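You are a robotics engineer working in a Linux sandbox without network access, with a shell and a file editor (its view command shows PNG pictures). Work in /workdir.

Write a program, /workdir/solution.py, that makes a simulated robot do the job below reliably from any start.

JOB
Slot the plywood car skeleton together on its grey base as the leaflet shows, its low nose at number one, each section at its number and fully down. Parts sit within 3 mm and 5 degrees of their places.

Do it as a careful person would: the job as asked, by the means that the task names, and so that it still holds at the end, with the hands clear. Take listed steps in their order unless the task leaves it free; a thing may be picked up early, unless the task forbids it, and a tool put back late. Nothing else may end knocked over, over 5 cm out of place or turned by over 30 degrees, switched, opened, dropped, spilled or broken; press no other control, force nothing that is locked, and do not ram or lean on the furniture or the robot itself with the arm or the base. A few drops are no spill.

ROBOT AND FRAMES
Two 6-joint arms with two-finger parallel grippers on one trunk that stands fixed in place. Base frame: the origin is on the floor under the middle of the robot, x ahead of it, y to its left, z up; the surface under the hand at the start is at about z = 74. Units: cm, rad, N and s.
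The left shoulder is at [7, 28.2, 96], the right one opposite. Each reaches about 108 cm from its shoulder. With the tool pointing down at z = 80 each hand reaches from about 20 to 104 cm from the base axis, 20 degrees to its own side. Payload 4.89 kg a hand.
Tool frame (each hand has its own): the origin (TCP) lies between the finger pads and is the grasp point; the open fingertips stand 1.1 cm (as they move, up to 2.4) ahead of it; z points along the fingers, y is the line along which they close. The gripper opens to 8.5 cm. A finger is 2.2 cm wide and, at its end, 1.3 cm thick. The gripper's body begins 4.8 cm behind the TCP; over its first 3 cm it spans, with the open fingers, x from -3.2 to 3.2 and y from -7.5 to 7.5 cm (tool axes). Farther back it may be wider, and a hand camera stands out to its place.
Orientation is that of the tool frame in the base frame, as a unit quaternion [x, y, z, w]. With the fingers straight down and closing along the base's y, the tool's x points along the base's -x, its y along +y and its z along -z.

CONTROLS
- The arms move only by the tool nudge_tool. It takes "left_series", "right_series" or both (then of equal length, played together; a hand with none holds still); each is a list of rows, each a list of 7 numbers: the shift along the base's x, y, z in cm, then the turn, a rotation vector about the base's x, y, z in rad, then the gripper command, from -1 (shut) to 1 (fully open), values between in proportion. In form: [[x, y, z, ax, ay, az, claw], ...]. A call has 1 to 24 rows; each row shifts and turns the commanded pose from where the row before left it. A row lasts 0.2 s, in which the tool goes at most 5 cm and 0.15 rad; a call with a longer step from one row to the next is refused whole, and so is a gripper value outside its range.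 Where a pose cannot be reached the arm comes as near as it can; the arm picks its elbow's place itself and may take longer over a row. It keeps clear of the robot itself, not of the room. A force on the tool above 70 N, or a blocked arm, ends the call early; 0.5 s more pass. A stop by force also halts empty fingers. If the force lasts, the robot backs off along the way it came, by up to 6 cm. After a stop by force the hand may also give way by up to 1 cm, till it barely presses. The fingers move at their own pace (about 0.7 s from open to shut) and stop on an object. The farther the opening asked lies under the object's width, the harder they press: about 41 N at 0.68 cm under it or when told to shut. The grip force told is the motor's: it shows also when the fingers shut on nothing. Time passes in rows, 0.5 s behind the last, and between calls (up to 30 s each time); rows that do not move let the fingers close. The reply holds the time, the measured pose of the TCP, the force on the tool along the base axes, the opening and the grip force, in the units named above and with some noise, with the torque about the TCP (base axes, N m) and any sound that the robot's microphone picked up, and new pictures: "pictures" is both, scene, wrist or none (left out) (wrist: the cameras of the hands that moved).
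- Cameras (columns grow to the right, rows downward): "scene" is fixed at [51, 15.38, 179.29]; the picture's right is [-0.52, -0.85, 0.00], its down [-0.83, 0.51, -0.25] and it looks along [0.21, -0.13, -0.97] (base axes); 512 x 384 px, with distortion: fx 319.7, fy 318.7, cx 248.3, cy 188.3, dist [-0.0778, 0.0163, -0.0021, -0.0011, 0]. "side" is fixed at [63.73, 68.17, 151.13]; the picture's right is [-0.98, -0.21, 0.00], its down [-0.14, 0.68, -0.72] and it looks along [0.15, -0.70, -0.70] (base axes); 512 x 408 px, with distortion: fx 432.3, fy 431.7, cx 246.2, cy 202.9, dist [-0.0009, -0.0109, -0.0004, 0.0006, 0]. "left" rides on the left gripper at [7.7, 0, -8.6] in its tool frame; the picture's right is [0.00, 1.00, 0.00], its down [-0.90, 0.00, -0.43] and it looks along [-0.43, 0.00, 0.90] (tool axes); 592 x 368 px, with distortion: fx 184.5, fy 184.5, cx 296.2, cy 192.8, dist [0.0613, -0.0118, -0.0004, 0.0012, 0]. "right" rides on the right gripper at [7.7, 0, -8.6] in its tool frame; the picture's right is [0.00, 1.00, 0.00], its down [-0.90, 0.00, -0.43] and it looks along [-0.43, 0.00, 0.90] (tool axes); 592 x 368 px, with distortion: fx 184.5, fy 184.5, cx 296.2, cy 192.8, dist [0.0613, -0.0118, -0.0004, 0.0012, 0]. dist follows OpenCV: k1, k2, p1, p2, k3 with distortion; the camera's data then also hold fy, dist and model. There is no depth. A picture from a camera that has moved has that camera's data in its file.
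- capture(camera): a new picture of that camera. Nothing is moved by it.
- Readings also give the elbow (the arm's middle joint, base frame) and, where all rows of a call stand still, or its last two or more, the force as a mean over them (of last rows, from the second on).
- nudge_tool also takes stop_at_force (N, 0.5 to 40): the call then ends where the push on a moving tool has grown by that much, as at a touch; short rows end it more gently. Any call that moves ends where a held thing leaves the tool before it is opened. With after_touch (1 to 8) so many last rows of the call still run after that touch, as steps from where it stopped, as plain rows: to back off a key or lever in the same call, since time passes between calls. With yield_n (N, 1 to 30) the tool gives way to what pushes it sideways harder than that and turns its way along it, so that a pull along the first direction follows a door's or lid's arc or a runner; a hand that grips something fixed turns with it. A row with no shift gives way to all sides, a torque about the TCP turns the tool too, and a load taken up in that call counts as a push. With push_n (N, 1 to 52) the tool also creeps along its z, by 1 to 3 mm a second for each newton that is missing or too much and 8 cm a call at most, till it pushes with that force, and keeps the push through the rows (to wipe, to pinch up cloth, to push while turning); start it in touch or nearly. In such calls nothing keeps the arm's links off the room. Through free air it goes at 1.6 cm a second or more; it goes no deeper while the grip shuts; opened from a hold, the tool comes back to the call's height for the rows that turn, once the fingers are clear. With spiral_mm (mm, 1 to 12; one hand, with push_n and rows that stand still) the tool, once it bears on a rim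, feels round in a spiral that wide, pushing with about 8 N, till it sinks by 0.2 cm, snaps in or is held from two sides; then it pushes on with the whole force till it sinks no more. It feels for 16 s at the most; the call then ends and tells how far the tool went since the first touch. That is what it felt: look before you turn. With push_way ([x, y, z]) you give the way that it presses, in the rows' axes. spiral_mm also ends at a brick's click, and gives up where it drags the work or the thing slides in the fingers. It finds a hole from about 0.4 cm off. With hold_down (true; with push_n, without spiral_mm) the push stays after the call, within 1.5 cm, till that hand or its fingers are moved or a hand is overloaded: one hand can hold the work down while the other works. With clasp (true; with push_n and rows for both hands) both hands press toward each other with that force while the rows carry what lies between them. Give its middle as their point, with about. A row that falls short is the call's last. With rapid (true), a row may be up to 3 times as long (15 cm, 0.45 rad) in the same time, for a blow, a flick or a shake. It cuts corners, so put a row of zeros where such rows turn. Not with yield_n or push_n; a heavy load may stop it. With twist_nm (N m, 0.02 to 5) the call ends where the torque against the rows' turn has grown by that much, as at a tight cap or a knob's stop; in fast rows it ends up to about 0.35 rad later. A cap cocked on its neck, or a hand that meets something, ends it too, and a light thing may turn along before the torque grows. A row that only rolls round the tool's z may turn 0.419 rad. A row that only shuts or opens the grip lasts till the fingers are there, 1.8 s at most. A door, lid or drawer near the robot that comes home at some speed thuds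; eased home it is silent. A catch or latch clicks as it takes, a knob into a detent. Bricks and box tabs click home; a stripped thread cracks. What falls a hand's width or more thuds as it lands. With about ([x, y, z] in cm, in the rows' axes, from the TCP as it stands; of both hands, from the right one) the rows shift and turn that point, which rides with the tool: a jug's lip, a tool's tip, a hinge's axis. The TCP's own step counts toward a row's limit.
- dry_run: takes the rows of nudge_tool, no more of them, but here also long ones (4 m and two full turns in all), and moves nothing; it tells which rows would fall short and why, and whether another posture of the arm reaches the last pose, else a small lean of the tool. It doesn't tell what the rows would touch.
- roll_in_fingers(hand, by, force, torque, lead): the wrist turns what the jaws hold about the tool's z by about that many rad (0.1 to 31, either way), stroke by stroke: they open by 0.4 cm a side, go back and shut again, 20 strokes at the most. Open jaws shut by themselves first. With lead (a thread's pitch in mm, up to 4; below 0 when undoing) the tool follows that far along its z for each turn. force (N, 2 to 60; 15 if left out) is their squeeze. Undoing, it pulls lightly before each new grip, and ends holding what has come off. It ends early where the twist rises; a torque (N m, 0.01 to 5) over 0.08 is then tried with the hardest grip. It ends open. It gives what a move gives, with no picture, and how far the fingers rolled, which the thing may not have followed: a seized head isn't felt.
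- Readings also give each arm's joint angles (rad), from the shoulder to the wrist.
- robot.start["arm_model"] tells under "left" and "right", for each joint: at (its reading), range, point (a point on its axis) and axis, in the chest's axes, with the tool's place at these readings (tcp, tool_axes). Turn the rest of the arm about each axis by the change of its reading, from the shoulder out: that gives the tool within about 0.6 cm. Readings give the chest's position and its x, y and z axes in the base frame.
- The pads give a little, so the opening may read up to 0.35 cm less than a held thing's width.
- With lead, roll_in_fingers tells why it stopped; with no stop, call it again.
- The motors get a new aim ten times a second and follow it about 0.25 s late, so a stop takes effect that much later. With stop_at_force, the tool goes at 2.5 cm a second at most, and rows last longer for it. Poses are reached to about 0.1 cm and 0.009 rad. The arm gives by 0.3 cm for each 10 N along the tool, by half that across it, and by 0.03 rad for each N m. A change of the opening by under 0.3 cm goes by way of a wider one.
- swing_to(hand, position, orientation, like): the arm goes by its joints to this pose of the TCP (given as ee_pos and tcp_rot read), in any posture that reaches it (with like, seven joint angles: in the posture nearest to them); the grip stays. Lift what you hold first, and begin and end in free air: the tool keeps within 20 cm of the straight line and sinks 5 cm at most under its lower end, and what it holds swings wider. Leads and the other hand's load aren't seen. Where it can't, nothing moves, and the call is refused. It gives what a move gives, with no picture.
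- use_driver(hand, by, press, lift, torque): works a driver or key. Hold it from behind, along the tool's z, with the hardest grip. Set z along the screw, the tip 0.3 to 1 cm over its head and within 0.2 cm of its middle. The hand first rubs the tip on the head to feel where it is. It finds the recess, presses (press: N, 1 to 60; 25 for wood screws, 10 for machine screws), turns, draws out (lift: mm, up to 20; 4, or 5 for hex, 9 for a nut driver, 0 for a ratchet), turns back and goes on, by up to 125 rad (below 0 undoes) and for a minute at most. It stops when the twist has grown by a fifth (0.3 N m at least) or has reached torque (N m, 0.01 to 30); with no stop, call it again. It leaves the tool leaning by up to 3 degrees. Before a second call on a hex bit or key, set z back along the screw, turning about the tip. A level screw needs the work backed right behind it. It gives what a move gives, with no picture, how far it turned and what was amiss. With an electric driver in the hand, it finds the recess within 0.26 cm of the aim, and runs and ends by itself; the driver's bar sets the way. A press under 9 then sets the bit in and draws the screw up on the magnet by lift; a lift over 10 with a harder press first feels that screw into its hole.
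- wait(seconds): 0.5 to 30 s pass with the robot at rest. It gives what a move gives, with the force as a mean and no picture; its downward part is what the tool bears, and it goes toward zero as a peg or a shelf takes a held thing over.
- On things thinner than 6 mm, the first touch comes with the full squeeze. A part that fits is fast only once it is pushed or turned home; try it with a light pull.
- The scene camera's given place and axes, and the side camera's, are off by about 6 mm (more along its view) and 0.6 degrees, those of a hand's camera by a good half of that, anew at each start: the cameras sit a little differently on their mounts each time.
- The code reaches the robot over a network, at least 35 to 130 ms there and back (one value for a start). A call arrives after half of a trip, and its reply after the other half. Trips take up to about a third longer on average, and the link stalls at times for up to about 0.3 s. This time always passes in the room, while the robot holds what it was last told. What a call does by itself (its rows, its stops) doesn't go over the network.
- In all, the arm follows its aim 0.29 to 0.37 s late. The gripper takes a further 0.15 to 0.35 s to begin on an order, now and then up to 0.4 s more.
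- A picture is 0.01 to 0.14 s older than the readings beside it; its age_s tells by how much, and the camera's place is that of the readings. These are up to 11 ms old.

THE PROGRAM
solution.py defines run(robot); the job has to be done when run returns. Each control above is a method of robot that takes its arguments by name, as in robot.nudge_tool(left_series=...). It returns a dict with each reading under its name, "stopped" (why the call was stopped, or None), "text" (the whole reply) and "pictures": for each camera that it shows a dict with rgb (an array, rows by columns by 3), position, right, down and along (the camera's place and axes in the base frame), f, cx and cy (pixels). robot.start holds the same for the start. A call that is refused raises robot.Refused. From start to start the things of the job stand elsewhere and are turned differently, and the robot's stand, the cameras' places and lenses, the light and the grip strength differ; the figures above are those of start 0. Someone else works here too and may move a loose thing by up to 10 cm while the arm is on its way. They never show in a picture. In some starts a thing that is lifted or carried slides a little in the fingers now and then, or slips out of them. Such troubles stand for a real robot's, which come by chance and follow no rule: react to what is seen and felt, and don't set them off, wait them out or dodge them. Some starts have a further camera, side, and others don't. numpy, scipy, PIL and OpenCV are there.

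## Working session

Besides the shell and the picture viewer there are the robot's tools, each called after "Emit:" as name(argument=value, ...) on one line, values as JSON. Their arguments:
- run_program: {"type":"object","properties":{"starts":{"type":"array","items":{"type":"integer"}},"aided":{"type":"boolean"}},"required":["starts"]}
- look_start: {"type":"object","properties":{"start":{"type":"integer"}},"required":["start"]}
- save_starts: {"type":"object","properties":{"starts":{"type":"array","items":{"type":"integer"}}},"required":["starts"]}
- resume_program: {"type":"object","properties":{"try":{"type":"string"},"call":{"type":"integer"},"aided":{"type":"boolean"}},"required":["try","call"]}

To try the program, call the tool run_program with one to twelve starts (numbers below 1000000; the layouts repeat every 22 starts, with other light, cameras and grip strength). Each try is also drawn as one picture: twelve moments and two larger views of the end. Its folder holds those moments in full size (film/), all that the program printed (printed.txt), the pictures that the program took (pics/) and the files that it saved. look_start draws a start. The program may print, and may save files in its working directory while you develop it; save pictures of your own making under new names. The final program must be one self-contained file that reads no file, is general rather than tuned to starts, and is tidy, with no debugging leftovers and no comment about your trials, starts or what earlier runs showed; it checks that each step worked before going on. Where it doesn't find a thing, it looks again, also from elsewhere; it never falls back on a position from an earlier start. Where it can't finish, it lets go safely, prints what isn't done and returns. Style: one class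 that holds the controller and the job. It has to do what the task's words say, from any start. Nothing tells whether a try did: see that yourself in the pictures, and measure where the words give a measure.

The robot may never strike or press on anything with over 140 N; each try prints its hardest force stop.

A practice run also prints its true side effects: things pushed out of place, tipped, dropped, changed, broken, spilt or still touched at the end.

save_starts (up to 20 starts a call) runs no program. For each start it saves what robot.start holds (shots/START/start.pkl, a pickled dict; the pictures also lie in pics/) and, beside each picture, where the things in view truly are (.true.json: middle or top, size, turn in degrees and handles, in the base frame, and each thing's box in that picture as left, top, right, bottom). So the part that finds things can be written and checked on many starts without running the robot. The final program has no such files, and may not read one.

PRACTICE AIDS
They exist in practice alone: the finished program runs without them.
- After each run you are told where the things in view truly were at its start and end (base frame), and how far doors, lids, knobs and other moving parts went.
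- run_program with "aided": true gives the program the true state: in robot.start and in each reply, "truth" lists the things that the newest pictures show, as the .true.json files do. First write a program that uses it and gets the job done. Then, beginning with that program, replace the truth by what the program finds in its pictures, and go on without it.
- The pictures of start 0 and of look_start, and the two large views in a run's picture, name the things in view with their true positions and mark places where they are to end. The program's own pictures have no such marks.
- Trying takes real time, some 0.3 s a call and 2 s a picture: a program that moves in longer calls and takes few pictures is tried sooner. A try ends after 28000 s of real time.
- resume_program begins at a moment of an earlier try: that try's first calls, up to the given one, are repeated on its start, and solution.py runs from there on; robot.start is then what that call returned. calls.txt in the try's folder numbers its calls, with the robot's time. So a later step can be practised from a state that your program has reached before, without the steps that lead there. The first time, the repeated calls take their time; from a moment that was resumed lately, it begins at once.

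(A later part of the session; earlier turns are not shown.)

```bash
cd /workdir && cat src/c_kit.py src/d_wheel.py src/e_plate.py
```

```text
# ------------------------------------------------------------------- the kit

TOLERANCE = 0.28
BASE_TOP = 76.0
TABLE, BOARD, TABLE_EDGE = -2.0, -1.2, -17.0
BASE_HALF = (9.08, 18.18)
BOARD_CORNERS = np.array([(-10.15, -31.0), (24.35, 38.0)])
STATIONS = 12.6 - 4.2 * np.arange(7)
NUMBER_X, NUMBER_RADIUS = -7.89, 0.96
NUMBER_COLOURS = np.array([(235, 80, 75), (245, 160, 95), (245, 235, 100), (105, 190, 100),
                           (80, 120, 215), (160, 90, 180), (70, 70, 70)], float)
CAR_X, FORK_HEIGHT = 1.0, 2.6
POCKETS = [(CAR_X + x, y) for x in (6.4, -6.4) for y in (10.5, -10.5)]
WHEEL_HOLDERS = [(x, -26.0) for x in (-5.0, 3.0, 11.0, 19.0)]
PROFILE_HOLDERS = (15.1, 20.6)
SECTION_HOLDERS = [(-7.0 + 4.7 * k, 29.0) for k in range(7)]
LENGTHWISE = turn("z", 90)
GREY, WOOD = np.array([128.0, 128.0, 130.0]), np.array([215.0, 182.0, 135.0])


def base_outline(eye):
    """The rims of the coloured numbers, and the sides of the plate that stand out against the board."""
    rim = circle(16)
    edges = [edge_points((NUMBER_X, y, 0.03) + NUMBER_RADIUS * rim, np.cross(UP, rim), rim, chroma(GREY - colour))
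             for y, colour in zip(STATIONS, NUMBER_COLOURS[:6])]
    for axis, sign in product((0, 1), (1, -1)):
        if sign * eye[axis] < BASE_HALF[axis]:
            out, along = sign * np.eye(3)[axis], np.eye(3)[1 - axis]
            steps = np.arange(-15.0, 15.1) if axis == 0 else np.r_[-6:-3.4:0.5, 0:2.1:0.5, 5.5:6.6:0.5]
            points = BASE_HALF[axis] * out + steps[:, None] * along - 0.06 * UP
            edges.append(edge_points(points, along, out, chroma(WOOD - GREY)))
    return np.concatenate(edges)


def match_base(view, around, radius, yaws, grain):
    """The best match of the plate's drawing in a view seen from above: its score and frame."""
    def tints(colours):
        logs = np.log(colours + 20)
        return (chroma(logs) + 0.08 * logs).astype(np.float32)

    xs, ys = np.arange(-10, 11.5, grain), np.arange(-20.5, 20.6, grain)
    x, y, _ = lattice(xs, ys).transpose(2, 0, 1)
    drawing = np.where(((np.abs(x) < BASE_HALF[0]) & (np.abs(y) < BASE_HALF[1]))[..., None], GREY, WOOD)
    for station, colour in zip(STATIONS, NUMBER_COLOURS):
        drawing[np.hypot(x - NUMBER_X, y - station) < NUMBER_RADIUS] = colour
    area = lattice(np.arange(xs[0] - radius, xs[-1] + radius, grain), np.arange(ys[0] - radius, ys[-1] + radius, grain))
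    matches = []
    for yaw in yaws:
        frame = around @ turn("z", yaw)
        colours, shown = look_up(view, carry(frame, area))
        picture = tints(np.where(shown[..., None], colours, (WOOD + GREY) / 2))
        scores = cv2.matchTemplate(picture, tints(drawing), cv2.TM_CCOEFF_NORMED)
        i, j = np.unravel_index(scores.argmax(), scores.shape)
        matches.append((scores[i, j], frame @ shift(i * grain - radius, j * grain - radius)))
    return max(matches, key=first)


def calibrate(views, kit):
    """The base's frame and the true seat of each hand's camera on its mount, from their views of the base."""
    def frame(params):
        return kit @ shift(*params[:3]) @ twist(params[3] * UP)

    def mount(params, camera):
        return nudged(params[4 + 6 * HANDS.index(camera):])

    spread = [2.0, 2.0, 1.0, 0.1] + [0.4, 0.4, 0.7, 0.007, 0.007, 0.007] * len(HANDS)
    params, shares = fit_edges(
        views, base_outline, lambda params, view: inv(view.pose @ mount(params, view.camera)) @ frame(params),
        spread, (2.5, 1.8, 1.2, 0.8, 0.5, 0.3, 0.2, 0.2))
    return frame(params), {camera: mount(params, camera) for camera in HANDS}, shares


def fit_base(views, guess):
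    """The base's frame after it has slid a little, and whether the views bear that out."""
    kit, shares = fit_pose(views, base_outline, guess, (1.0, 1.0, 0, 0, 0, 0.03), (1.2, 0.8, 0.5, 0.3, 0.2, 0.2))
    return kit, mean_of_best(shares, 2) > 0.62


# -------------------------------------------------------------------- wheels

RADIUS, HALF_TREAD, FILLET, HUB, HUB_FACE = 2.7, 0.7, 0.25, 1.81, 0.7
AXLE = np.array([0.0, 1.0, 0.0])
# Where a wheel is stood, in reach of both hands, when it has to be gripped anew.
RELAY = shift(-7.6, 0, RADIUS) @ LENGTHWISE


def support(place):
    """The height of what lies under places of the kit frame."""
    flat = np.asarray(place)[..., :2]
    on_board = ((flat > BOARD_CORNERS[0]) & (flat < BOARD_CORNERS[1])).all(-1)
    return np.where((np.abs(flat) < BASE_HALF).all(-1), 0.0, np.where(on_board, BOARD, TABLE))


def wheel_rims(eye, count):
    """Spokes' directions, and for each eye the face (1 or -1) whose rim is the outline there."""
    spokes = circle(count)[:, [0, 2, 1]]
    near = np.where(eye[..., 1:2] > 0, 1.0, -1.0)
    return spokes, near, np.where(eye @ spokes.T > RADIUS, -near, near)


def wheel_outline(eye):
    """The dark tyre with its rounded rims against the surroundings, and the light hub inside it."""
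    spokes, near, face = wheel_rims(eye, 48)
    hub = edge_points(HUB * spokes + HUB_FACE * near * AXLE, np.cross(spokes, AXLE), spokes, -WOOD)
    if abs(eye[1]) < HALF_TREAD:
        facing = spokes @ eye > RADIUS
        spokes, face = np.concatenate([spokes, spokes[facing]]), np.concatenate([face, -face[facing]])
    along, sides = np.cross(spokes, AXLE), face[:, None] * AXLE
    core = (RADIUS - FILLET) * spokes + (HALF_TREAD - FILLET) * sides
    outward = unit(np.cross(along, core - eye))
    outward *= np.sign(np.sum(outward * (spokes + sides), 1, keepdims=True))
    tyre = edge_points(core + FILLET * outward, along, outward, (1, 1, 1))
    return np.concatenate([tyre, hub]) if abs(eye[1]) - HALF_TREAD > 0.12 * norm(eye) else tyre


def wheel_scores(views, poses):
    """How much the views show a wheel at each pose, from about -1 to 1."""
    axes, centres = poses[:, :3, :3], poses[:, :3, 3]
    total, weights = np.zeros(len(poses)), np.full(len(poses), 0.3)
    for view in views:
        eye = view.pose[:3, 3]
        used = look_up(view, centres)[1]
        if not used.any():
            continue
        local = np.einsum("nji,nj->ni", axes[used], eye - centres[used])
        spokes, near, face = wheel_rims(local, 10)
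        sides = face[..., None] * AXLE
        rings = np.array([(RADIUS - 0.45) * spokes + 0.3 * sides, (RADIUS + 0.5) * spokes + 1.2 * sides,
                          1.0 * spokes + HALF_TREAD * near[..., None] * AXLE])
        (tyre, around, hub), shown = look_up(view, rings @ axes[used].transpose(0, 2, 1) + centres[used, None])
        dark = np.log(tyre[..., 0] + 10)
        outline = np.clip((np.log(around[..., 0] + 10) - dark) / 0.5, -1, 1).mean(1)
        middle = np.clip((hub[..., 0] - hub[..., 2] - tyre[..., 0] + tyre[..., 2]) / 30, -1, 1).mean(1)
        facing = np.clip(2 * np.abs(unit(local)[:, 1]) - 0.4, 0, 1)
        brown = np.clip((tyre[..., 0] - tyre[..., 2]) / (tyre[..., 0] + 10) / 0.4, 0, 1).mean(1)
        weight = shown.all((0, 2)) * np.clip(view.focal[0] / norm(local, axis=1) / 4, 0, 1.5)
        total[used] += weight * ((outline + facing * middle) / (1 + facing) - 0.5 * brown)
        weights[used] += weight
    return total / weights


def best_wheels(views, poses, count, apart):
    """The poses at which the views show a wheel best, each some way apart from the better ones."""
    scores, best = wheel_scores(views, poses), []
    while len(best) < count and scores.max(initial=0) > 0.15:
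        best.append(poses[scores.argmax()])
        scores[norm(poses[:, :2, 3] - best[-1][:2, 3], axis=1) < apart] = 0
    return np.reshape(best, (-1, 4, 4))


def climbed(views, poses):
    """The poses, shifted and tilted at random for as long as the views show a wheel there better."""
    random, scores = np.random.default_rng(int(views[-1].image.sum())), wheel_scores(views, poses)
    for size in np.linspace(0.6, 0.15, 50):
        tried = np.reshape([shift(*step[:3]) @ spun(pose, step[3:] / 2.5)
                            for pose, step in zip(poses, random.normal(0, size, (len(poses), 6)))], poses.shape)
        gains = wheel_scores(views, tried)
        poses, scores = np.where((gains > scores)[:, None, None], tried, poses), np.maximum(gains, scores)
    return poses


def spot_wheels(views, kit):
    """Poses of what may be standing, lying or leaning wheels on the table."""
    grid = lattice(np.arange(-12.5, 40.5, 0.5), np.arange(-39.0, 53.0, 0.5))
    grid[..., 2] = support(grid)
    standing = [shift(z=RADIUS) @ turn("z", yaw) for yaw in range(0, 180, 15)]
    wheels = []
    for stances, tyre in ((standing, [(0, 0, 2 * RADIUS - 0.5)]),
                          ([shift(z=HALF_TREAD) @ turn("x", 90)], 2.25 * circle(6) + 1.2 * UP)):
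        points, total, weights = carry(kit, grid[:, :, None] + tyre), 0.0, 0.3
        for view in views:
            colours, shown = look_up(view, points)
            darkness = np.clip(np.log(np.percentile(view.image[::4, ::4, 0], 80) / (colours[..., 0] + 1)), 0, 1.5)
            total, weights = total + np.sum(darkness * shown, -1), weights + shown.sum(-1)
        darkness = total / weights
        dark = (darkness > 0.4) & (darkness > 0.75 * cv2.dilate(darkness, np.ones((7, 7))))
        places = grid[dark][np.argsort(-darkness[dark])[:4000]]
        poses = (kit @ np.reshape([shift(*place) for place in places], (-1, 1, 4, 4)) @ stances).reshape(-1, 4, 4)
        seeds = best_wheels(views, poses, 80, 1.5)
        wheels += [*seeds[:24], *best_wheels(views, climbed(views, np.repeat(seeds, 3, 0)), 8, 1.5)]
    return wheels


def fit_wheel(views, guess, slack, rise, tilt):
    """A wheel's pose fitted to the views, and the share of its outline that fits in the best of them.

    slack, rise and tilt are how far the guess may be off on the level, in height and in slope.
    """
    def pose(params):
        return shift(*params[:3]) @ spun(guess, params[3:] - (params[3:] @ guess[:3, 1]) * guess[:3, 1])

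    params, shares = fit_edges(views, wheel_outline, lambda params, view: inv(view.pose) @ pose(params),
                               (slack, slack, rise, tilt, tilt, 0.3), (slack, 0.6, 0.4, 0.3, 0.2))
    return pose(params), mean_of_best(shares, 2)


def is_lying(wheel):
    return abs(wheel[2, 1]) > 0.7


def is_seated(wheel, seat):
    return norm((wheel - seat)[:3, 3]) < TOLERANCE and norm(np.cross(wheel[:3, 1], seat[:3, 1])) < np.radians(5)


# -------------------------------------------------------------------- plates

HALF_PLY, HALF_BAND = 0.2, 2.2
CUT_EDGE, FACE = np.array([245.0, 215.0, 150.0]), np.array([170.0, 135.0, 85.0])
ROOF = np.array([(17, 4.6), (15.9, 5.8), (13.15, 6.75), (12.05, 7.0), (8.95, 7.75), (7.85, 8.2), (4.75, 10.2),
                 (3.65, 10.65), (0.55, 11.6), (-0.55, 11.75), (-3.65, 11.55), (-4.75, 11.4), (-7.85, 10.8),
                 (-8.95, 10.45), (-12.05, 9.2), (-13.15, 8.8), (-16.1, 7.6), (-16.99, 5.0)])
SLOT_FLOOR, SLOT_DEPTH, GAUGE = 4.0, 2.8, 3.0
# For each section: half its width, its height, its belt line, half its roof, and whether it has wheel arches.
SECTIONS = [(6.7, 5.6, 4.0, 5.4, True), (7.1, 6.6, 5.0, 5.7, True), (7.2, 9.3, 5.4, 4.8, False),
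            (7.3, 10.6, 5.4, 4.8, False), (7.2, 10.3, 5.4, 4.8, False), (7.1, 9.5, 5.4, 4.8, True),
            (6.8, 7.8, 5.4, 4.8, True)]


def make_plate(name, corners, top, seats, colour=None):
    """A plate from its corners (counter-clockwise), its top line (by falling x) and its poses in the car.

    pose is where it was last known to be, resting whether it is taken to be there now,
    home is where it was first found, and held is its pose in the tool frame of a hand.
    """
    points, along = [], []
    for start, end in zip(np.array(corners), np.roll(corners, -1, 0)):
        count = int(norm(end - start) / 0.4)
        points += [start + (end - start) * (k + 1) / (count + 1) for k in range(count)]
        along += [unit(end - start)] * count
    points, along = (np.insert(values, 1, 0.0, axis=1) for values in (points, along))
    outward = np.cross(along, -AXLE)
    xs, tops = np.array(top)[::-1].T
    crest = (outward[:, 2] > 0.6) & (points[:, 2] > np.interp(points[:, 0], xs, tops) - 0.1)
    face = lattice(np.arange(xs[0], xs[-1], 0.15), np.arange(0, tops.max(), 0.15))[..., [0, 2, 1]]
    return SimpleNamespace(name=name, colour=colour, seats=seats, xs=xs, tops=tops, feet=0 * xs, half=HALF_PLY,
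                           points=points, along=along, outward=outward, crest=crest,
                           face=face[face[..., 2] < np.interp(face[..., 0], xs, tops)],
                           pose=None, home=None, held=None, resting=False, placed=False, setbacks=[])


def make_profile(name, side):
    corners = [(-17, 0), (17, 0)]
    for x, height in ROOF:
        slots = STATIONS[np.abs(STATIONS - x) < 0.6]
        cut = [(s + 0.23 * np.sign(x - s), z) for s in slots for z in (height - 0.8, SLOT_FLOOR)]
        corners += [(x, height)] + cut if np.all(x > slots) else cut[::-1] + [(x, height)]
    return make_plate(name, corners, ROOF, [shift(CAR_X + side * GAUGE) @ LENGTHWISE])


def make_section(number):
    width, height, belt, roof, arched = SECTIONS[number - 1]
    notch = [(GAUGE + side * half, z) for side in (-1, 1)
             for half, z in [(0.5, 0), (0.23, 0.7), (0.23, SLOT_DEPTH)][::-side]]
    sill = [(5.3, 0), (5.3, 3.8), (width, 3.8)] if arched else [(width - 0.5, 0), (width, 1.2)]
    top = [(width, belt), (width - 0.3, belt + 0.6), (roof, height - 0.45), (0.7 * roof, height)]

    def mirrored(half):
        return half + [(-x, z) for x, z in half[::-1]]

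    seats = [shift(CAR_X, STATIONS[number - 1], SLOT_FLOOR - SLOT_DEPTH) @ turn("z", yaw) for yaw in (0, 180)]
    return make_plate(f"section {number}", mirrored(notch + sill + top), mirrored(top), seats, NUMBER_COLOURS[number - 1])


def plate_outline(plate, eye):
    """The outline of a plate against whatever lies behind it."""
    facing = np.sum((eye - plate.points) * plate.outward, 1) > 0
    face = np.where(facing, -HALF_PLY, HALF_PLY) * np.sign(eye[1])
    return edge_points(plate.points + face[:, None] * AXLE, plate.along, plate.outward)


def crest_colours(plate):
    colours = np.tile(CUT_EDGE, (plate.crest.sum(), 1))
    if plate.colour is not None:
        colours[np.abs(plate.points[plate.crest, 0]) < HALF_BAND] = plate.colour
    return colours


def crest_outline(plate, eye):
    """The rims of a standing plate's light top edge, and the ends of its band or of its teeth."""
    points, along = plate.points[plate.crest], plate.along[plate.crest]
    seen = np.sum(unit(eye - points) * plate.outward[plate.crest], 1) > 0.3
    edges = [edge_points(points + HALF_PLY * side, along, side, FACE - crest_colours(plate))[seen]
             for side in (AXLE, -AXLE)]
    for side in (1, -1):
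        ends = np.full(3, side * HALF_BAND) if plate.colour is not None else STATIONS - side * 0.55
        step = CUT_EDGE - plate.colour if plate.colour is not None else FACE - CUT_EDGE
        across = np.c_[ends, np.linspace(-0.08, 0.08, len(ends)), np.interp(ends, plate.xs, plate.tops)]
        edges.append(edge_points(across, AXLE, (side, 0, 0), step))
    return np.concatenate(edges)


def crest_scores(views, plate, poses):
    """How much the views show the plate's top edge, and its colour, at each pose: about 0 to 1."""
    points, expected = plate.points[plate.crest], crest_colours(plate)
    band = (expected != CUT_EDGE).any(1)
    lines = np.array([points, points + 0.5 * AXLE, points - 0.5 * AXLE])
    total, weight = 0.0, 0.5
    for view in views:
        colours, shown = look_up(view, np.einsum("nij,lkj->lnki", poses[:, :3, :3], lines) + poses[:, None, :3, 3])
        ridge = np.clip(np.sum((colours[0] - colours[1:]) * unit(expected - FACE), -1) / 50, -1, 1).mean((0, 2))
        if band.any():
            change = colours[0][:, band].mean(1) - colours[0][:, ~band].mean(1)
            ridge = 0.5 * ridge + 0.5 * np.clip(1 - norm(change - (plate.colour - CUT_EDGE), axis=1)
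                                                / norm(plate.colour - CUT_EDGE), -0.5, 1)
        share = shown.all(0).mean(1) > 0.8
        total, weight = total + share * ridge, weight + share
    return total / weight


def match_crest(views, plate, holders):
    """How well the views show a plate's top edge in one of the holders at best, and its pose there."""
    poses = np.array([holder @ shift(along, across) for holder in holders
                      for along in np.arange(-4, 4.1, 0.5) for across in (-0.2, 0, 0.2)])
    scores = crest_scores(views, plate, poses)
    return scores.max(), fit_standing(views, plate, poses[scores.argmax()])[0]


def fit_standing(views, plate, guess):
    """A standing plate's pose fitted to its top edge, and the share of that which fits in each view."""
    return fit_pose(views, lambda eye: crest_outline(plate, eye), guess, (0.7, 0.3, 0, 0, 0, 0.03), (0.4, 0.3, 0.2, 0.15))


def fit_plate(views, plate, guess, slack=0.6, outlines=(plate_outline, crest_outline), sideways=1.0):
    """A plate's fitted pose, and the share of its edges that fits in each view; sideways scales the slack off its plane."""
    spread = slack * np.array([1, sideways, 1, 0.15 * sideways ** 0.5, 0.1, 0.1 * sideways])
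    return fit_pose(views, lambda eye: np.concatenate([outline(plate, eye) for outline in outlines]), guess,
                    spread, (slack, 0.6 * slack, 0.3, 0.2, 0.2), plate.tops.max() / 2)


def fit_facing(view, plate, guess, search):
    """A plate's pose within its own plane, searched for in a view of its face, and the share of its outline that fits."""
    grain, top = 0.15, shift(z=plate.tops.max())
    sheet = lattice(np.arange(-search - 18, search + 18, grain), np.arange(-search - 1, search + 13, grain))[..., [0, 2, 1]]
    cells = np.round((plate.points[:, ::2] + (18, 1)) / grain).astype(int)
    kernels = np.zeros((2, int(36 / grain), int(14 / grain)), np.float32)
    kernels[:, cells[:, 0], cells[:, 1]] = np.abs(plate.outward[:, ::2].T)
    matches = []
    for angle in np.linspace(-8, 8, 17 if search <= 2 else 33) * search:
        frame = guess @ top @ turn("y", angle) @ inv(top)
        colours, shown = look_up(view, carry(frame, sheet))
        colours, shown = cv2.GaussianBlur(colours, None, 1), cv2.erode(shown.astype(np.uint8), np.ones((7, 7)))
        rises = [np.minimum(norm(rise, axis=2), 12) * shown for rise in np.gradient(colours, axis=(0, 1))]
        scores = sum(cv2.matchTemplate(rise.astype(np.float32), kernel, cv2.TM_CCORR) for rise, kernel in zip(rises, kernels))
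        i, j = np.unravel_index(scores.argmax(), scores.shape)
        matches.append((scores[i, j], frame @ shift(i * grain - search, 0, j * grain - search)))
    return fit_pose([view], lambda eye: plate_outline(plate, eye), max(matches, key=first)[1],
                    (0.5, 0, 0.5, 0, 0.1, 0), (0.4, 0.3, 0.2, 0.2))


def misfit(plate, pose, other):
    """How far apart a plate's outlines are at two poses, on average; a section may face either way."""
    return min(norm(carry(pose, plate.points) - carry(other @ turn("z", flip), plate.points), axis=1).mean()
               for flip in ((0,) if plate.colour is None else (0, 180)))


def sits_at(views, plate, goal):
    """Whether the views show a plate at its goal, rather than somewhere above it."""
    fits = [fit_plate(views, plate, shift(z=rise) @ goal, 0.6 + rise / 3, sideways=0.1) for rise in (0.0, 0.9, 1.8)]
    share, pose = max([(mean_of_best(shares, 2), pose) for pose, shares in fits], key=first)
    return share > 0.55 and misfit(plate, pose, goal) < TOLERANCE


# -------------------------------------------------------------------- solids

def block(pose, half_length, half, height):
    return SimpleNamespace(pose=pose, xs=np.array([-half_length, half_length]), tops=np.full(2, height),
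                           feet=np.full(2, -FAR), half=half)


def fixtures(kit):
    """The leaflet, the table, the board and the base, with their forks, stops, pockets and holders."""
    leaflet = block(kit @ shift(51, 11, TABLE), 20, 27, (0.0, 40.0))
    (x, y), (width, length) = BOARD_CORNERS.mean(0), np.ptp(BOARD_CORNERS, axis=0) / 2
    places = [(TABLE_EDGE + FAR, 0, FAR, FAR, TABLE - 0.3), (x, y, length, width, BOARD - 0.3),
              (0, 0, BASE_HALF[1] + 0.7, BASE_HALF[0] + 0.7, -0.3)]
    places += [(CAR_X + side * GAUGE, y, length, 0.8, FORK_HEIGHT) for side in (1, -1)
               for y, length in ((16.0, 2.3), (-2.2, 1.0), (-16.0, 2.3))]
    places += [(x, y, 2.1, 1.15, 0.8) for x, y in POCKETS]
    places += [(x, y, 2.1, 1.15, BOARD + 0.8) for x, y in WHEEL_HOLDERS]
    places += [(x, y, 1.8, 0.8, BOARD + 2.6) for x in PROFILE_HOLDERS for y in (11, -11)]
    places += [(x, y, 2.3, 0.8, BOARD + 1.6) for x, y in SECTION_HOLDERS]
    return [leaflet] + [block(kit @ shift(x, y) @ LENGTHWISE, *size) for x, y, *size in places]


def wheel_solid(pose):
    xs = RADIUS * np.sin(np.linspace(-np.pi / 2, np.pi / 2, 13))
    tops = np.sqrt(np.abs(RADIUS ** 2 - xs ** 2))
    return SimpleNamespace(pose=pose, xs=xs, tops=tops, feet=-tops, half=HALF_TREAD)


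def gaps(solid, cloud):
    """About how far each ball of a cloud is from a solid: a slab with a top line and a foot line along its x."""
    (x, y, z), radius = carry(inv(solid.pose), cloud[:, :3]).T, cloud[:, 3]
    over = np.min([z - radius * np.cos(angle) - np.interp(x + radius * np.sin(angle), solid.xs, solid.tops)
                   for angle in (-1.0, -0.5, 0.0, 0.5, 1.0)], axis=0)
    upright = np.maximum(over, np.interp(x, solid.xs, solid.feet) - z - radius)
    return np.maximum(np.maximum(np.abs(x) - solid.xs[-1], np.abs(y) - solid.half) - radius, 0.85 * upright)


def overlap(solid, cloud):
    """How far a cloud has to rise to pass over a solid; one that is not upright counts as the box round it."""
    if solid.pose[2, 2] < 0.99:
        ranges = solid.xs[[0, -1]], (-solid.half, solid.half), (solid.feet.min(), solid.tops.max())
        corners = carry(solid.pose, list(product(*ranges)))
        solid = block(shift(*corners.mean(0)[:2]), *np.ptp(corners, axis=0)[:2] / 2, corners[:, 2].max())
    (x, y, z), radius = carry(inv(solid.pose), cloud[:, :3]).T, cloud[:, 3]
    near = np.maximum(np.abs(x) - solid.xs[-1], np.abs(y) - solid.half) < radius + 0.6
    return np.max((np.interp(x, solid.xs, solid.tops) + radius - z)[near], initial=-FAR)
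```

```bash
cd /workdir && cat src/f_lost.py src/g_plan.py
```

```text
# ------------------------------------------------- finding a plate in any pose

GRAIN = 0.35
DISC_DROP, DISC_RADIUS = 1.3, 0.9


def edge_tensors(view):
    """For each pixel a tensor T, such that t T t is high where an edge along the direction t shows there."""
    logs = cv2.GaussianBlur(np.log(view.image + 20), None, 0.7)
    rises = np.gradient(logs, axis=1) + 1j * np.gradient(logs, axis=0)
    doubled = np.sum(rises ** 2, 2)
    strength, angle = np.sqrt(np.abs(doubled)).astype(np.float32), np.angle(doubled) / 2
    weight = np.clip(strength / 0.05 - 0.3, 0, 1) * (strength / (cv2.dilate(strength, np.ones((3, 3))) + 1e-6)) ** 4
    rows, columns = np.indices(angle.shape)
    rays = unit(np.dstack([(np.dstack([columns, rows]) - view.centre) / view.focal, np.ones_like(angle)]))
    across = unit(np.cross(rays, np.dstack([-np.sin(angle), np.cos(angle), 0 * angle])))
    along, across = np.cross(across, rays) @ view.pose[:3, :3].T, across @ view.pose[:3, :3].T
    tensors = (weight * view.free)[..., None] * (pair_products(along) - pair_products(across))
    return cv2.GaussianBlur(tensors.astype(np.float32), None, 1.0)


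def pair_products(vectors):
    """The products of the parts of vectors, scaled so that two such rows multiply to the squared dot product."""
    return np.concatenate([vectors ** 2, 2 ** 0.5 * vectors * np.roll(vectors, 1, -1)], -1)


def disc_likeness(view, colour):
    """For each pixel, how much it looks like a small patch of a colour on plywood."""
    logs = np.log(view.image + 20)
    wanted = np.log(colour + 20) - np.log(CUT_EDGE + 20)
    change = cv2.GaussianBlur(logs, None, 1.5) - np.log(cv2.medianBlur(view.image.astype(np.uint8), 25) + 20.0)
    miss = change - 0.8 * wanted
    scale = np.hypot(norm(chroma(wanted)), 0.3 * wanted.mean())
    return np.clip(1 - np.hypot(norm(chroma(miss), axis=2), 0.3 * miss.mean(2)) / scale / 0.8, 0, 1).astype(np.float32)


def evidence(views, plates, colour, cells):
    """What the views show in each cell that the known plates do not explain: edge tensors, and the colour."""
    rims = np.concatenate([carry(plate.pose, plate.points) for plate in plates] + [np.zeros((0, 3))])
    total, count = np.zeros(cells.shape[:-1] + (7,), np.float32), np.full(cells.shape[:-1], 2.0, np.float32)
    for view in views:
        fresh = altered(view, free=view.free * (depth_map(view, rims, 5) == FAR))
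        patches = 0 * view.free if colour is None else disc_likeness(view, colour)
        local = carry(inv(view.pose), cells).astype(np.float32)
        places = pixels(view, local)
        shown = in_sight(fresh, places, norm(local, axis=-1))
        total[shown] += sample(np.dstack([edge_tensors(fresh), patches]), places[shown])
        count += shown
    return total / count[..., None]


def search_plate(views, kit, plate, others):
    """Likely poses of a plate that is somewhere on the table, the best first.

    Poses are drawn at random around its last known one, and then climb up the evidence.
    """
    random = np.random.default_rng(int(views[-1].image.sum()))
    ranges = (np.arange(low, high, GRAIN) for low, high in carry(kit, [(-14, -28, -2.8), (34, 42, 17)]).T)
    cells = np.stack(np.meshgrid(*ranges, indexing="ij"), -1)
    local = carry(inv(kit), cells)
    buried = local[..., 2] < support(local) - 0.3
    field = evidence(views, others, plate.colour, cells)
    anchor = (plate.tops.max() / 2 if plate.colour is None else plate.tops.max() - DISC_DROP) * UP
    every = len(plate.points) // 70
    points, along = plate.points[::every] - anchor, plate.along[::every]

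    def scores(table, axes, places):
        def at(spots):
            index = np.round((spots - cells[0, 0, 0]) / GRAIN).astype(np.int32)
            return table[np.ravel_multi_index(np.moveaxis(index, -1, 0), buried.shape, mode="clip")]

        frames = axes.transpose(0, 2, 1)
        tensors = at(points @ frames + places[:, None])[..., :6]
        return np.einsum("nkc,nkc->n", tensors, pair_products(along @ frames)) / len(points) + 0.3 * at(places)[:, 6]

    shifts, turns = ((25, 1.5, 8), (1.2, 0.025, 0.04)) if plate.colour is None else ((35, 35, 15), (9, 9, 9))
    middle = (*carry(plate.pose, anchor)[:2], kit[2, 3] + 4)
    chance = ~buried / np.prod(1 + ((cells - middle) / shifts) ** 2, -1) ** 2
    chance = (chance * (1.0 if plate.colour is None else field[..., 6] ** 4 + 1e-12)).ravel()
    places = cells.reshape(-1, 3)[random.choice(len(chance), 60000, p=chance / chance.sum())]
    axes = plate.pose[:3, :3] @ Rotation.from_euler("xyz", turns * random.standard_t(2, places.shape)).as_matrix()
    sway = 1.3 / np.array([plate.tops.max() / 2, plate.xs[-1], plate.xs[-1]])
    for blur, count, rounds in ((0.8, 2000, 40), (0.45, 500, 50), (0.2, 150, 60)):
        table = gaussian_filter(field, (blur / GRAIN,) * 3 + (0,)) * (1 + 3 * blur)
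        table[buried, :3] = -0.5
        table = table.reshape(-1, 7)
        best = np.concatenate([scores(table, axes[k:k + 5000], places[k:k + 5000]) for k in range(0, len(axes), 5000)])
        ranked = np.argsort(-best)
        kinds = np.round(np.c_[places, 3 * axes[:, :, 2]][ranked] / blur)
        kept = ranked[np.resize(np.sort(np.unique(kinds, axis=0, return_index=True)[1]), count)]
        axes, places, best = axes[kept], places[kept], best[kept]
        for _ in range(rounds):
            steps = random.normal(0, blur, (count, 6)) * (random.random((count, 6)) < 0.5)
            tried = axes @ Rotation.from_rotvec(sway * steps[:, 3:]).as_matrix(), places + steps[:, :3]
            gains = scores(table, *tried)
            better = gains > best
            axes[better], places[better], best[better] = tried[0][better], tried[1][better], gains[better]
    poses = np.tile(np.eye(4), (count, 1, 1))
    poses[:, :3, :3], poses[:, :3, 3] = axes, places - axes @ anchor
    distinct = []
    for pose in poses[np.argsort(-best)]:
        if all(misfit(plate, pose, other) > 0.7 + 0.15 * len(distinct) for other in distinct):
            distinct.append(pose)
    return distinct


def locate_plate(views, kit, plate, others):
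    """How well the views show a plate at best, and where. Its last pose, its home and its place are tried first."""
    def score(pose, shares):
        facing = np.abs(unit(carry(inv(pose), [view.pose[:3, 3] for view in views]))[:, 1])
        return mean_of_best(shares * (facing > 0.12), 4) * all(norm((pose - other.pose)[:3, 3]) > 0.35 for other in others)

    def best_fit(guesses):
        fits = [fit_plate(views, plate, guess, 0.6, [plate_outline]) for guess in guesses]
        return max([(score(*fit), fit[0]) for fit in fits], key=first)

    fit = best_fit([plate.pose] + [match_crest(views, plate, [holder])[1] for holder in kit @ [plate.home, plate.seats[0]]])
    return fit if fit[0] > 0.72 else max(fit, best_fit(search_plate(views, kit, plate, others)[:16]), key=first)


# ------------------------------------------------------------ choosing grips

PLY_GAPE, PASSING_GAPE, WHEEL_GAPE, WHEEL_RELEASE = 1.1, 2.6, 7.2, 6.3
STANDOFF, PASSING_STANDOFF, LETTING_GO = 2.8, 9.0, 1.2
DETOUR_COST = 14.0
MEETING_PLACE = (62.0, 0.0, 110.0)


def parked(hand):
    return shift(52, 46 * SIDE[hand], 102) @ DOWN


def way_out(pose):
    """The steepest way up within the plane between the pads."""
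    return unit(UP - pose[2, 1] * pose[:3, 1])


def cheapest(options, further_cost):
    """The least cost and its option among (cost, option) pairs, when a further cost is added to each."""
    best = np.inf, None
    for cost, option in sorted(options, key=first):
        if cost >= best[0]:
            break
        best = min(best, (cost + further_cost(option), option), key=first)
    return best


def reach_cost(arm, pose):
    spare = min(posture(arm, pose)[0], posture(arm, shift(*STANDOFF * way_out(pose)) @ pose)[0])
    return np.inf if spare < 0.1 else 1.5 * max(0.0, 3.0 - spare)


def gap_cost(gap, wanted):
    return np.inf if gap < 0.08 else 6 * max(0.0, 1 - gap / wanted) ** 2


def room_cost(clouds, solids, wanted):
    """The cost of the least gap between the clouds and the solids, given the gap that is wanted."""
    cloud = np.concatenate(clouds)
    cloud, least = cloud[cloud[:, 2] - cloud[:, 3] < BASE_TOP + 16], wanted
    for solid in solids:
        if least > 0:
            least = gaps(solid, cloud).min(initial=least)
    return gap_cost(least, wanted)


def meeting_cost(cloud, other, wanted):
    """The cost of the least gap between two clouds, given the gap that is wanted."""
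    return gap_cost(np.min(cdist(cloud[:, :3], other[:, :3]) - cloud[:, 3:] - other[:, 3]) - 0.4, wanted)


def repeat_cost(tried, pose):
    """The cost of a pose like those that the fingers have tried before."""
    return sum(4.0 for other in tried if norm((pose - other) * (4, 4, 4, 1)) < 2.5)


def rims(plate):
    """Frames on a plate's rim where it can be taken, each with its z pointing outward."""
    places = np.arange(-14.7, 14.8, 4.2) if plate.colour is None else (0, -1.5, 1.5, -4.5, 4.5)
    return ([shift(x, 0, np.interp(x, plate.xs, plate.tops)) for x in places] + [shift(x) @ DOWN for x in places]
            + [shift(side * plate.xs[-1], 0, 4.0) @ turn("y", 90 * side) for side in (1, -1)])


def pinches(plate, skews):
    """Ways to pinch a plate at its rim; skews are angles between it and the pads before they shut.

    pick is the tool's pose in the plate's frame before the pads shut, grip is the one after.
    """
    places = rims(plate)
    for lean, flip, depth in product(range(-60, 61, 10), (0, 180), (2.2, 1.6, 1.0)):
        tool = shift(z=-depth / 2) @ turn("y", lean) @ turn("z", flip) @ DOWN @ shift(z=-fingertips(2 * HALF_PLY))
        for skew in skews:
            pick, grip = (shift(z=-depth / 2) @ turn("x", angle) @ tool for angle in (skew, 0))
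            cost = abs(lean) / 25 + (2.2 - depth) ** 2 + 3 * min(abs(skew), 3) + abs(skew) / 8
            for rim in places:
                yield SimpleNamespace(cost=cost + 0.25 * abs(rim[0, 3]), pick=rim @ pick, grip=rim @ grip,
                                      width=2 * HALF_PLY, gape=PLY_GAPE + round(abs(skew) / 20))


def scoops(plate):
    """Ways to take a plate that lies low: one finger goes just under its rim, and lifts it as the pads shut."""
    places, gape, side = rims(plate), 5.2, np.sign(plate.pose[2, 1])
    for lean, flip, skew, depth in product((0, 25, -25), (0, 180), range(30, 61, 10), (2.0, 1.4, 0.9)):
        tool = shift(z=-depth) @ turn("y", lean) @ turn("z", flip) @ DOWN @ shift(z=-fingertips(gape))
        for rim in places:
            up = side * rim[1, 1]
            pick = shift(y=-up * HALF_PLY) @ turn("x", -up * skew) @ shift(y=up * (gape / 2 - 0.15)) @ tool
            yield SimpleNamespace(cost=10 + skew / 8 + abs(lean) / 25 + 2 * (2.2 - depth) ** 2 + 0.25 * abs(rim[0, 3]),
                                  pick=rim @ pick, grip=rim @ tool, width=2 * HALF_PLY, gape=gape)


def spans(plate):
    """Ways to take a lying plate between its foot and its top edge, where it is narrow enough."""
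    places = (14.7, 10.5) if plate.colour is None else (0,)
    for x, side, flip, depth in product(places, (90, -90), (0, 180), (0.15, 0.8)):
        width = np.interp(x - 1.1, plate.xs, plate.tops)
        grip = (shift(x, 0, width / 2) @ turn("x", side) @ turn("z", flip) @ DOWN
                @ shift(z=HALF_PLY + depth - fingertips(width)))
        if width < FULL_OPENING - 0.6:
            yield SimpleNamespace(cost=(20 if plate.colour is None else 1) - depth, pick=grip, grip=grip, width=width, gape=min(width + 1.4, FULL_OPENING))


def plan_insertion(arm, solids, plate, goals, grip):
    """The cost of the best of the goals for a plate that is held with a grip, and that goal."""
    def crowding(goal):
        return room_cost([arm_cloud(arm, goal @ grip, PLY_GAPE)], [altered(plate, pose=goal)] + solids, 0.35)

    return cheapest([(reach_cost(arm, goal @ grip), goal) for goal in goals], crowding)


def plan_plate(arms, solids, plate, goals, tried):
    """The best hand, hold and goal for a plate at rest, or None. With no goal it is to change hands first."""
    options = []
    for hold in [*pinches(plate, (0, 1.5, -1.5, 3, -3, 20, -20, 40, -40)), *scoops(plate), *spans(plate)]:
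        pick = plate.pose @ hold.pick
        for hand in HANDS if pick[2, 2] < -0.4 else ():
            arm = arms[hand]
            cost = hold.cost + reach_cost(arm, pick) + repeat_cost(tried, pick)
            if cost < np.inf:
                options.append((cost + DETOUR_COST, altered(hold, hand=hand, goal=None)))
                options += [(cost + reach_cost(arm, goal @ hold.grip), altered(hold, hand=hand, goal=goal))
                            for goal in goals if hold.grip[2, 2] < -0.4]

    def crowding(plan):
        arm, pick = arms[plan.hand], plate.pose @ plan.pick
        above = shift(*STANDOFF * way_out(pick)) @ pick
        cost = room_cost([arm_cloud(arm, pick, plan.gape)], [plate] + solids, 0.35)
        if cost < np.inf:
            others = [hand_cloud(pick, plan.width)] + [hand_cloud(shift(z=z) @ above, plan.gape) for z in (0, 3)]
            cost = max(cost, room_cost(others, solids, 0.35))
        if cost < np.inf and plan.goal is not None:
            end = plan.goal @ plan.grip
            cost += room_cost([arm_cloud(arm, end, PLY_GAPE)], [altered(plate, pose=plan.goal)] + solids, 0.35)
            cost += 0.1 * abs(posture(arm, pick)[1] - posture(arm, end)[1])
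        return cost

    return cheapest(options, crowding)[1]


def plan_handover(arms, solids, plate, goals, giver, opening):
    """The other hand's hold on a held plate, with the plate's pose in the air for it and its goal; or None."""
    taker, giving = OTHER[giver], inv(plate.held)
    holds = [altered(hold, gape=PASSING_GAPE) for hold in pinches(plate, (0,)) if hold.grip[2, 2] < -0.4]
    holding = hand_cloud(giving, opening + LETTING_GO)

    def suitability(hold):
        cost = meeting_cost(holding, hand_cloud(hold.grip, hold.gape), 2.0)
        if cost == np.inf:
            return cost
        setting, hold.goal = plan_insertion(arms[taker], solids, plate, goals, hold.grip)
        return cost + setting

    plan = cheapest([(hold.cost + 6 * (hold.grip[:3, 2] @ giving[:3, 2]) ** 2, hold) for hold in holds], suitability)[1]
    if plan is None:
        return None
    grips, openings = {giver: giving, taker: plan.grip}, {giver: FULL_OPENING, taker: plan.gape}

    def crowding(pose):
        cost = 0.0
        for hand, still in OTHER.items():
            obstacles = np.r_[arm_cloud(arms[still], pose @ grips[still], openings[still])[::-3], outline_cloud(plate, pose)]
            way = between(arms[hand], parked(hand), pose @ grips[hand] @ shift(z=-PASSING_STANDOFF), 8.0, 0.4)
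            cost += max(meeting_cost(arm_cloud(arms[hand], step, openings[hand])[::-3], obstacles, 5.0)
                        + reach_cost(arms[hand], step) for step in way)
        links = [arm_cloud(arms[hand], pose @ grips[hand], openings[hand]) for hand in HANDS]
        return cost + meeting_cost(*(cloud[cloud[:, 3] == ARM_RADIUS] for cloud in links), 10.0)

    middle = shift(*-(giving + plan.grip)[:3, 3] / 2)
    poses = [shift(*MEETING_PLACE) @ twist(vector) @ middle for vector in Rotation.random(3000, 0).as_rotvec()]
    plan.pose = cheapest([(sum(reach_cost(arms[hand], tool) + 4 * (1 + tool[2, 2]) ** 2 + 4 * SIDE[hand] * tool[1, 2] + 4
                               for hand in HANDS for tool in [pose @ grips[hand]]), pose)
                          for pose in poses if all((pose @ grip)[2, 2] < 0 for grip in grips.values())], crowding)[1]
    return None if plan.pose is None else plan


def wheel_holds(lying):
    """Ways to take a wheel across its tread; grip is the tool's pose in its frame. The hub should show to the camera."""
    def hold(cost, grip):
        edge_on = abs(unit(carry(grip, CAMERA_PLACE))[1]) < 0.25
        return SimpleNamespace(cost=cost + 3 * edge_on, grip=grip, width=2 * RADIUS, gape=WHEEL_GAPE)

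    for flip in (90, -90):
        straight = turn("z", flip) @ DOWN
        if lying:
            for pitch, side in product(range(40, 91, 10), (1, -1)):
                leaning = turn("x", side * pitch) @ straight
                corners = carry(leaning, [(x, 0, fingertips(2 * RADIUS)) for x in (1.1, -1.1)])
                lowest = corners[np.argmax(side * corners[:, 1])]
                yield hold(1 + min(pitch - 35, 90 - pitch) / 20,
                           shift(*(0.5 * side * AXLE - lowest * (0, 1, pitch < 65))) @ leaning)
        else:
            for pitch, back in product(range(-40, 41, 10), (0.4, 1.1)):
                yield hold(abs(pitch) / 25 + back, turn("x", pitch) @ straight @ shift(z=-back))


def wheel_approach(arm, solids, wheel, grip, gape, tried=()):
    """The cost of the best way to bring a grip onto a wheel at rest, and the wheel's frame for it."""
    def crowding(frame):
        pose = frame @ grip
        cost = room_cost([arm_cloud(arm, pose, gape), hand_cloud(pose, 2 * RADIUS)], solids, 0.7)
        sight = np.linspace((*carry(pose, CAMERA_PLACE) + 6 * UP, 0), (*wheel[:3, 3] + UP, 0), 60)
        return cost + any(gaps(solid, sight).min() < 0 for solid in solids) if cost < np.inf else cost

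    rolls = [(0, roll) for roll in range(0, 360, 20)] if is_lying(wheel) else [(abs(r) / 12, r) for r in (0, -10, 10, -20, 20)]
    frames = [(cost, wheel @ turn("y", roll)) for cost, roll in rolls]
    return cheapest([(cost + reach_cost(arm, frame @ grip) + repeat_cost(tried, frame @ grip), frame)
                     for cost, frame in frames], crowding)


def plan_seating(arm, solids, seats, grip):
    """The cost of standing a wheel that is held with a grip on the first of the seats that it can, and its frame there."""
    upright = turn("y", np.degrees(np.arctan2(grip[0, 2], -grip[2, 2])))
    for detours, seat in enumerate(seats):
        cost, frame = min((wheel_approach(arm, solids, seat @ turn("z", flip) @ upright, grip, WHEEL_RELEASE)
                           for flip in (0, 180)), key=first)
        if frame is not None:
            return cost + detours * DETOUR_COST, frame
    return np.inf, None


def plan_wheel(arms, solids, wheels, seats, tried):
    """The best wheel, hand and hold for the seats, or None. A wheel that is in the way of the first seat goes first."""
    holds = {lying: list(wheel_holds(lying)) for lying in (False, True)}

    @lru_cache(None)
    def seating(hand, lying, index):
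        return plan_seating(arms[hand], solids, seats, holds[lying][index].grip)[0]

    def complete(plan):
        cost = seating(plan.hand, is_lying(plan.wheel), plan.index)
        if cost == np.inf:
            return cost
        others = [wheel_solid(wheel) for wheel in wheels if wheel is not plan.wheel]
        picking, plan.frame = wheel_approach(arms[plan.hand], solids + others, plan.wheel, plan.grip, plan.gape, tried)
        return picking + cost

    options = []
    for wheel, hand in product(wheels, HANDS):
        distance = norm((wheel - seats[0])[:2, 3])
        far = np.interp(distance, (0, 9, 13, 100), (0, 1, 16, 17)) + max(0.0, -SIDE[hand] * wheel[1, 3]) / 50
        options += [(hold.cost + far, altered(hold, wheel=wheel, hand=hand, index=index))
                    for index, hold in enumerate(holds[is_lying(wheel)])]
    return cheapest(options, complete)[1]
```

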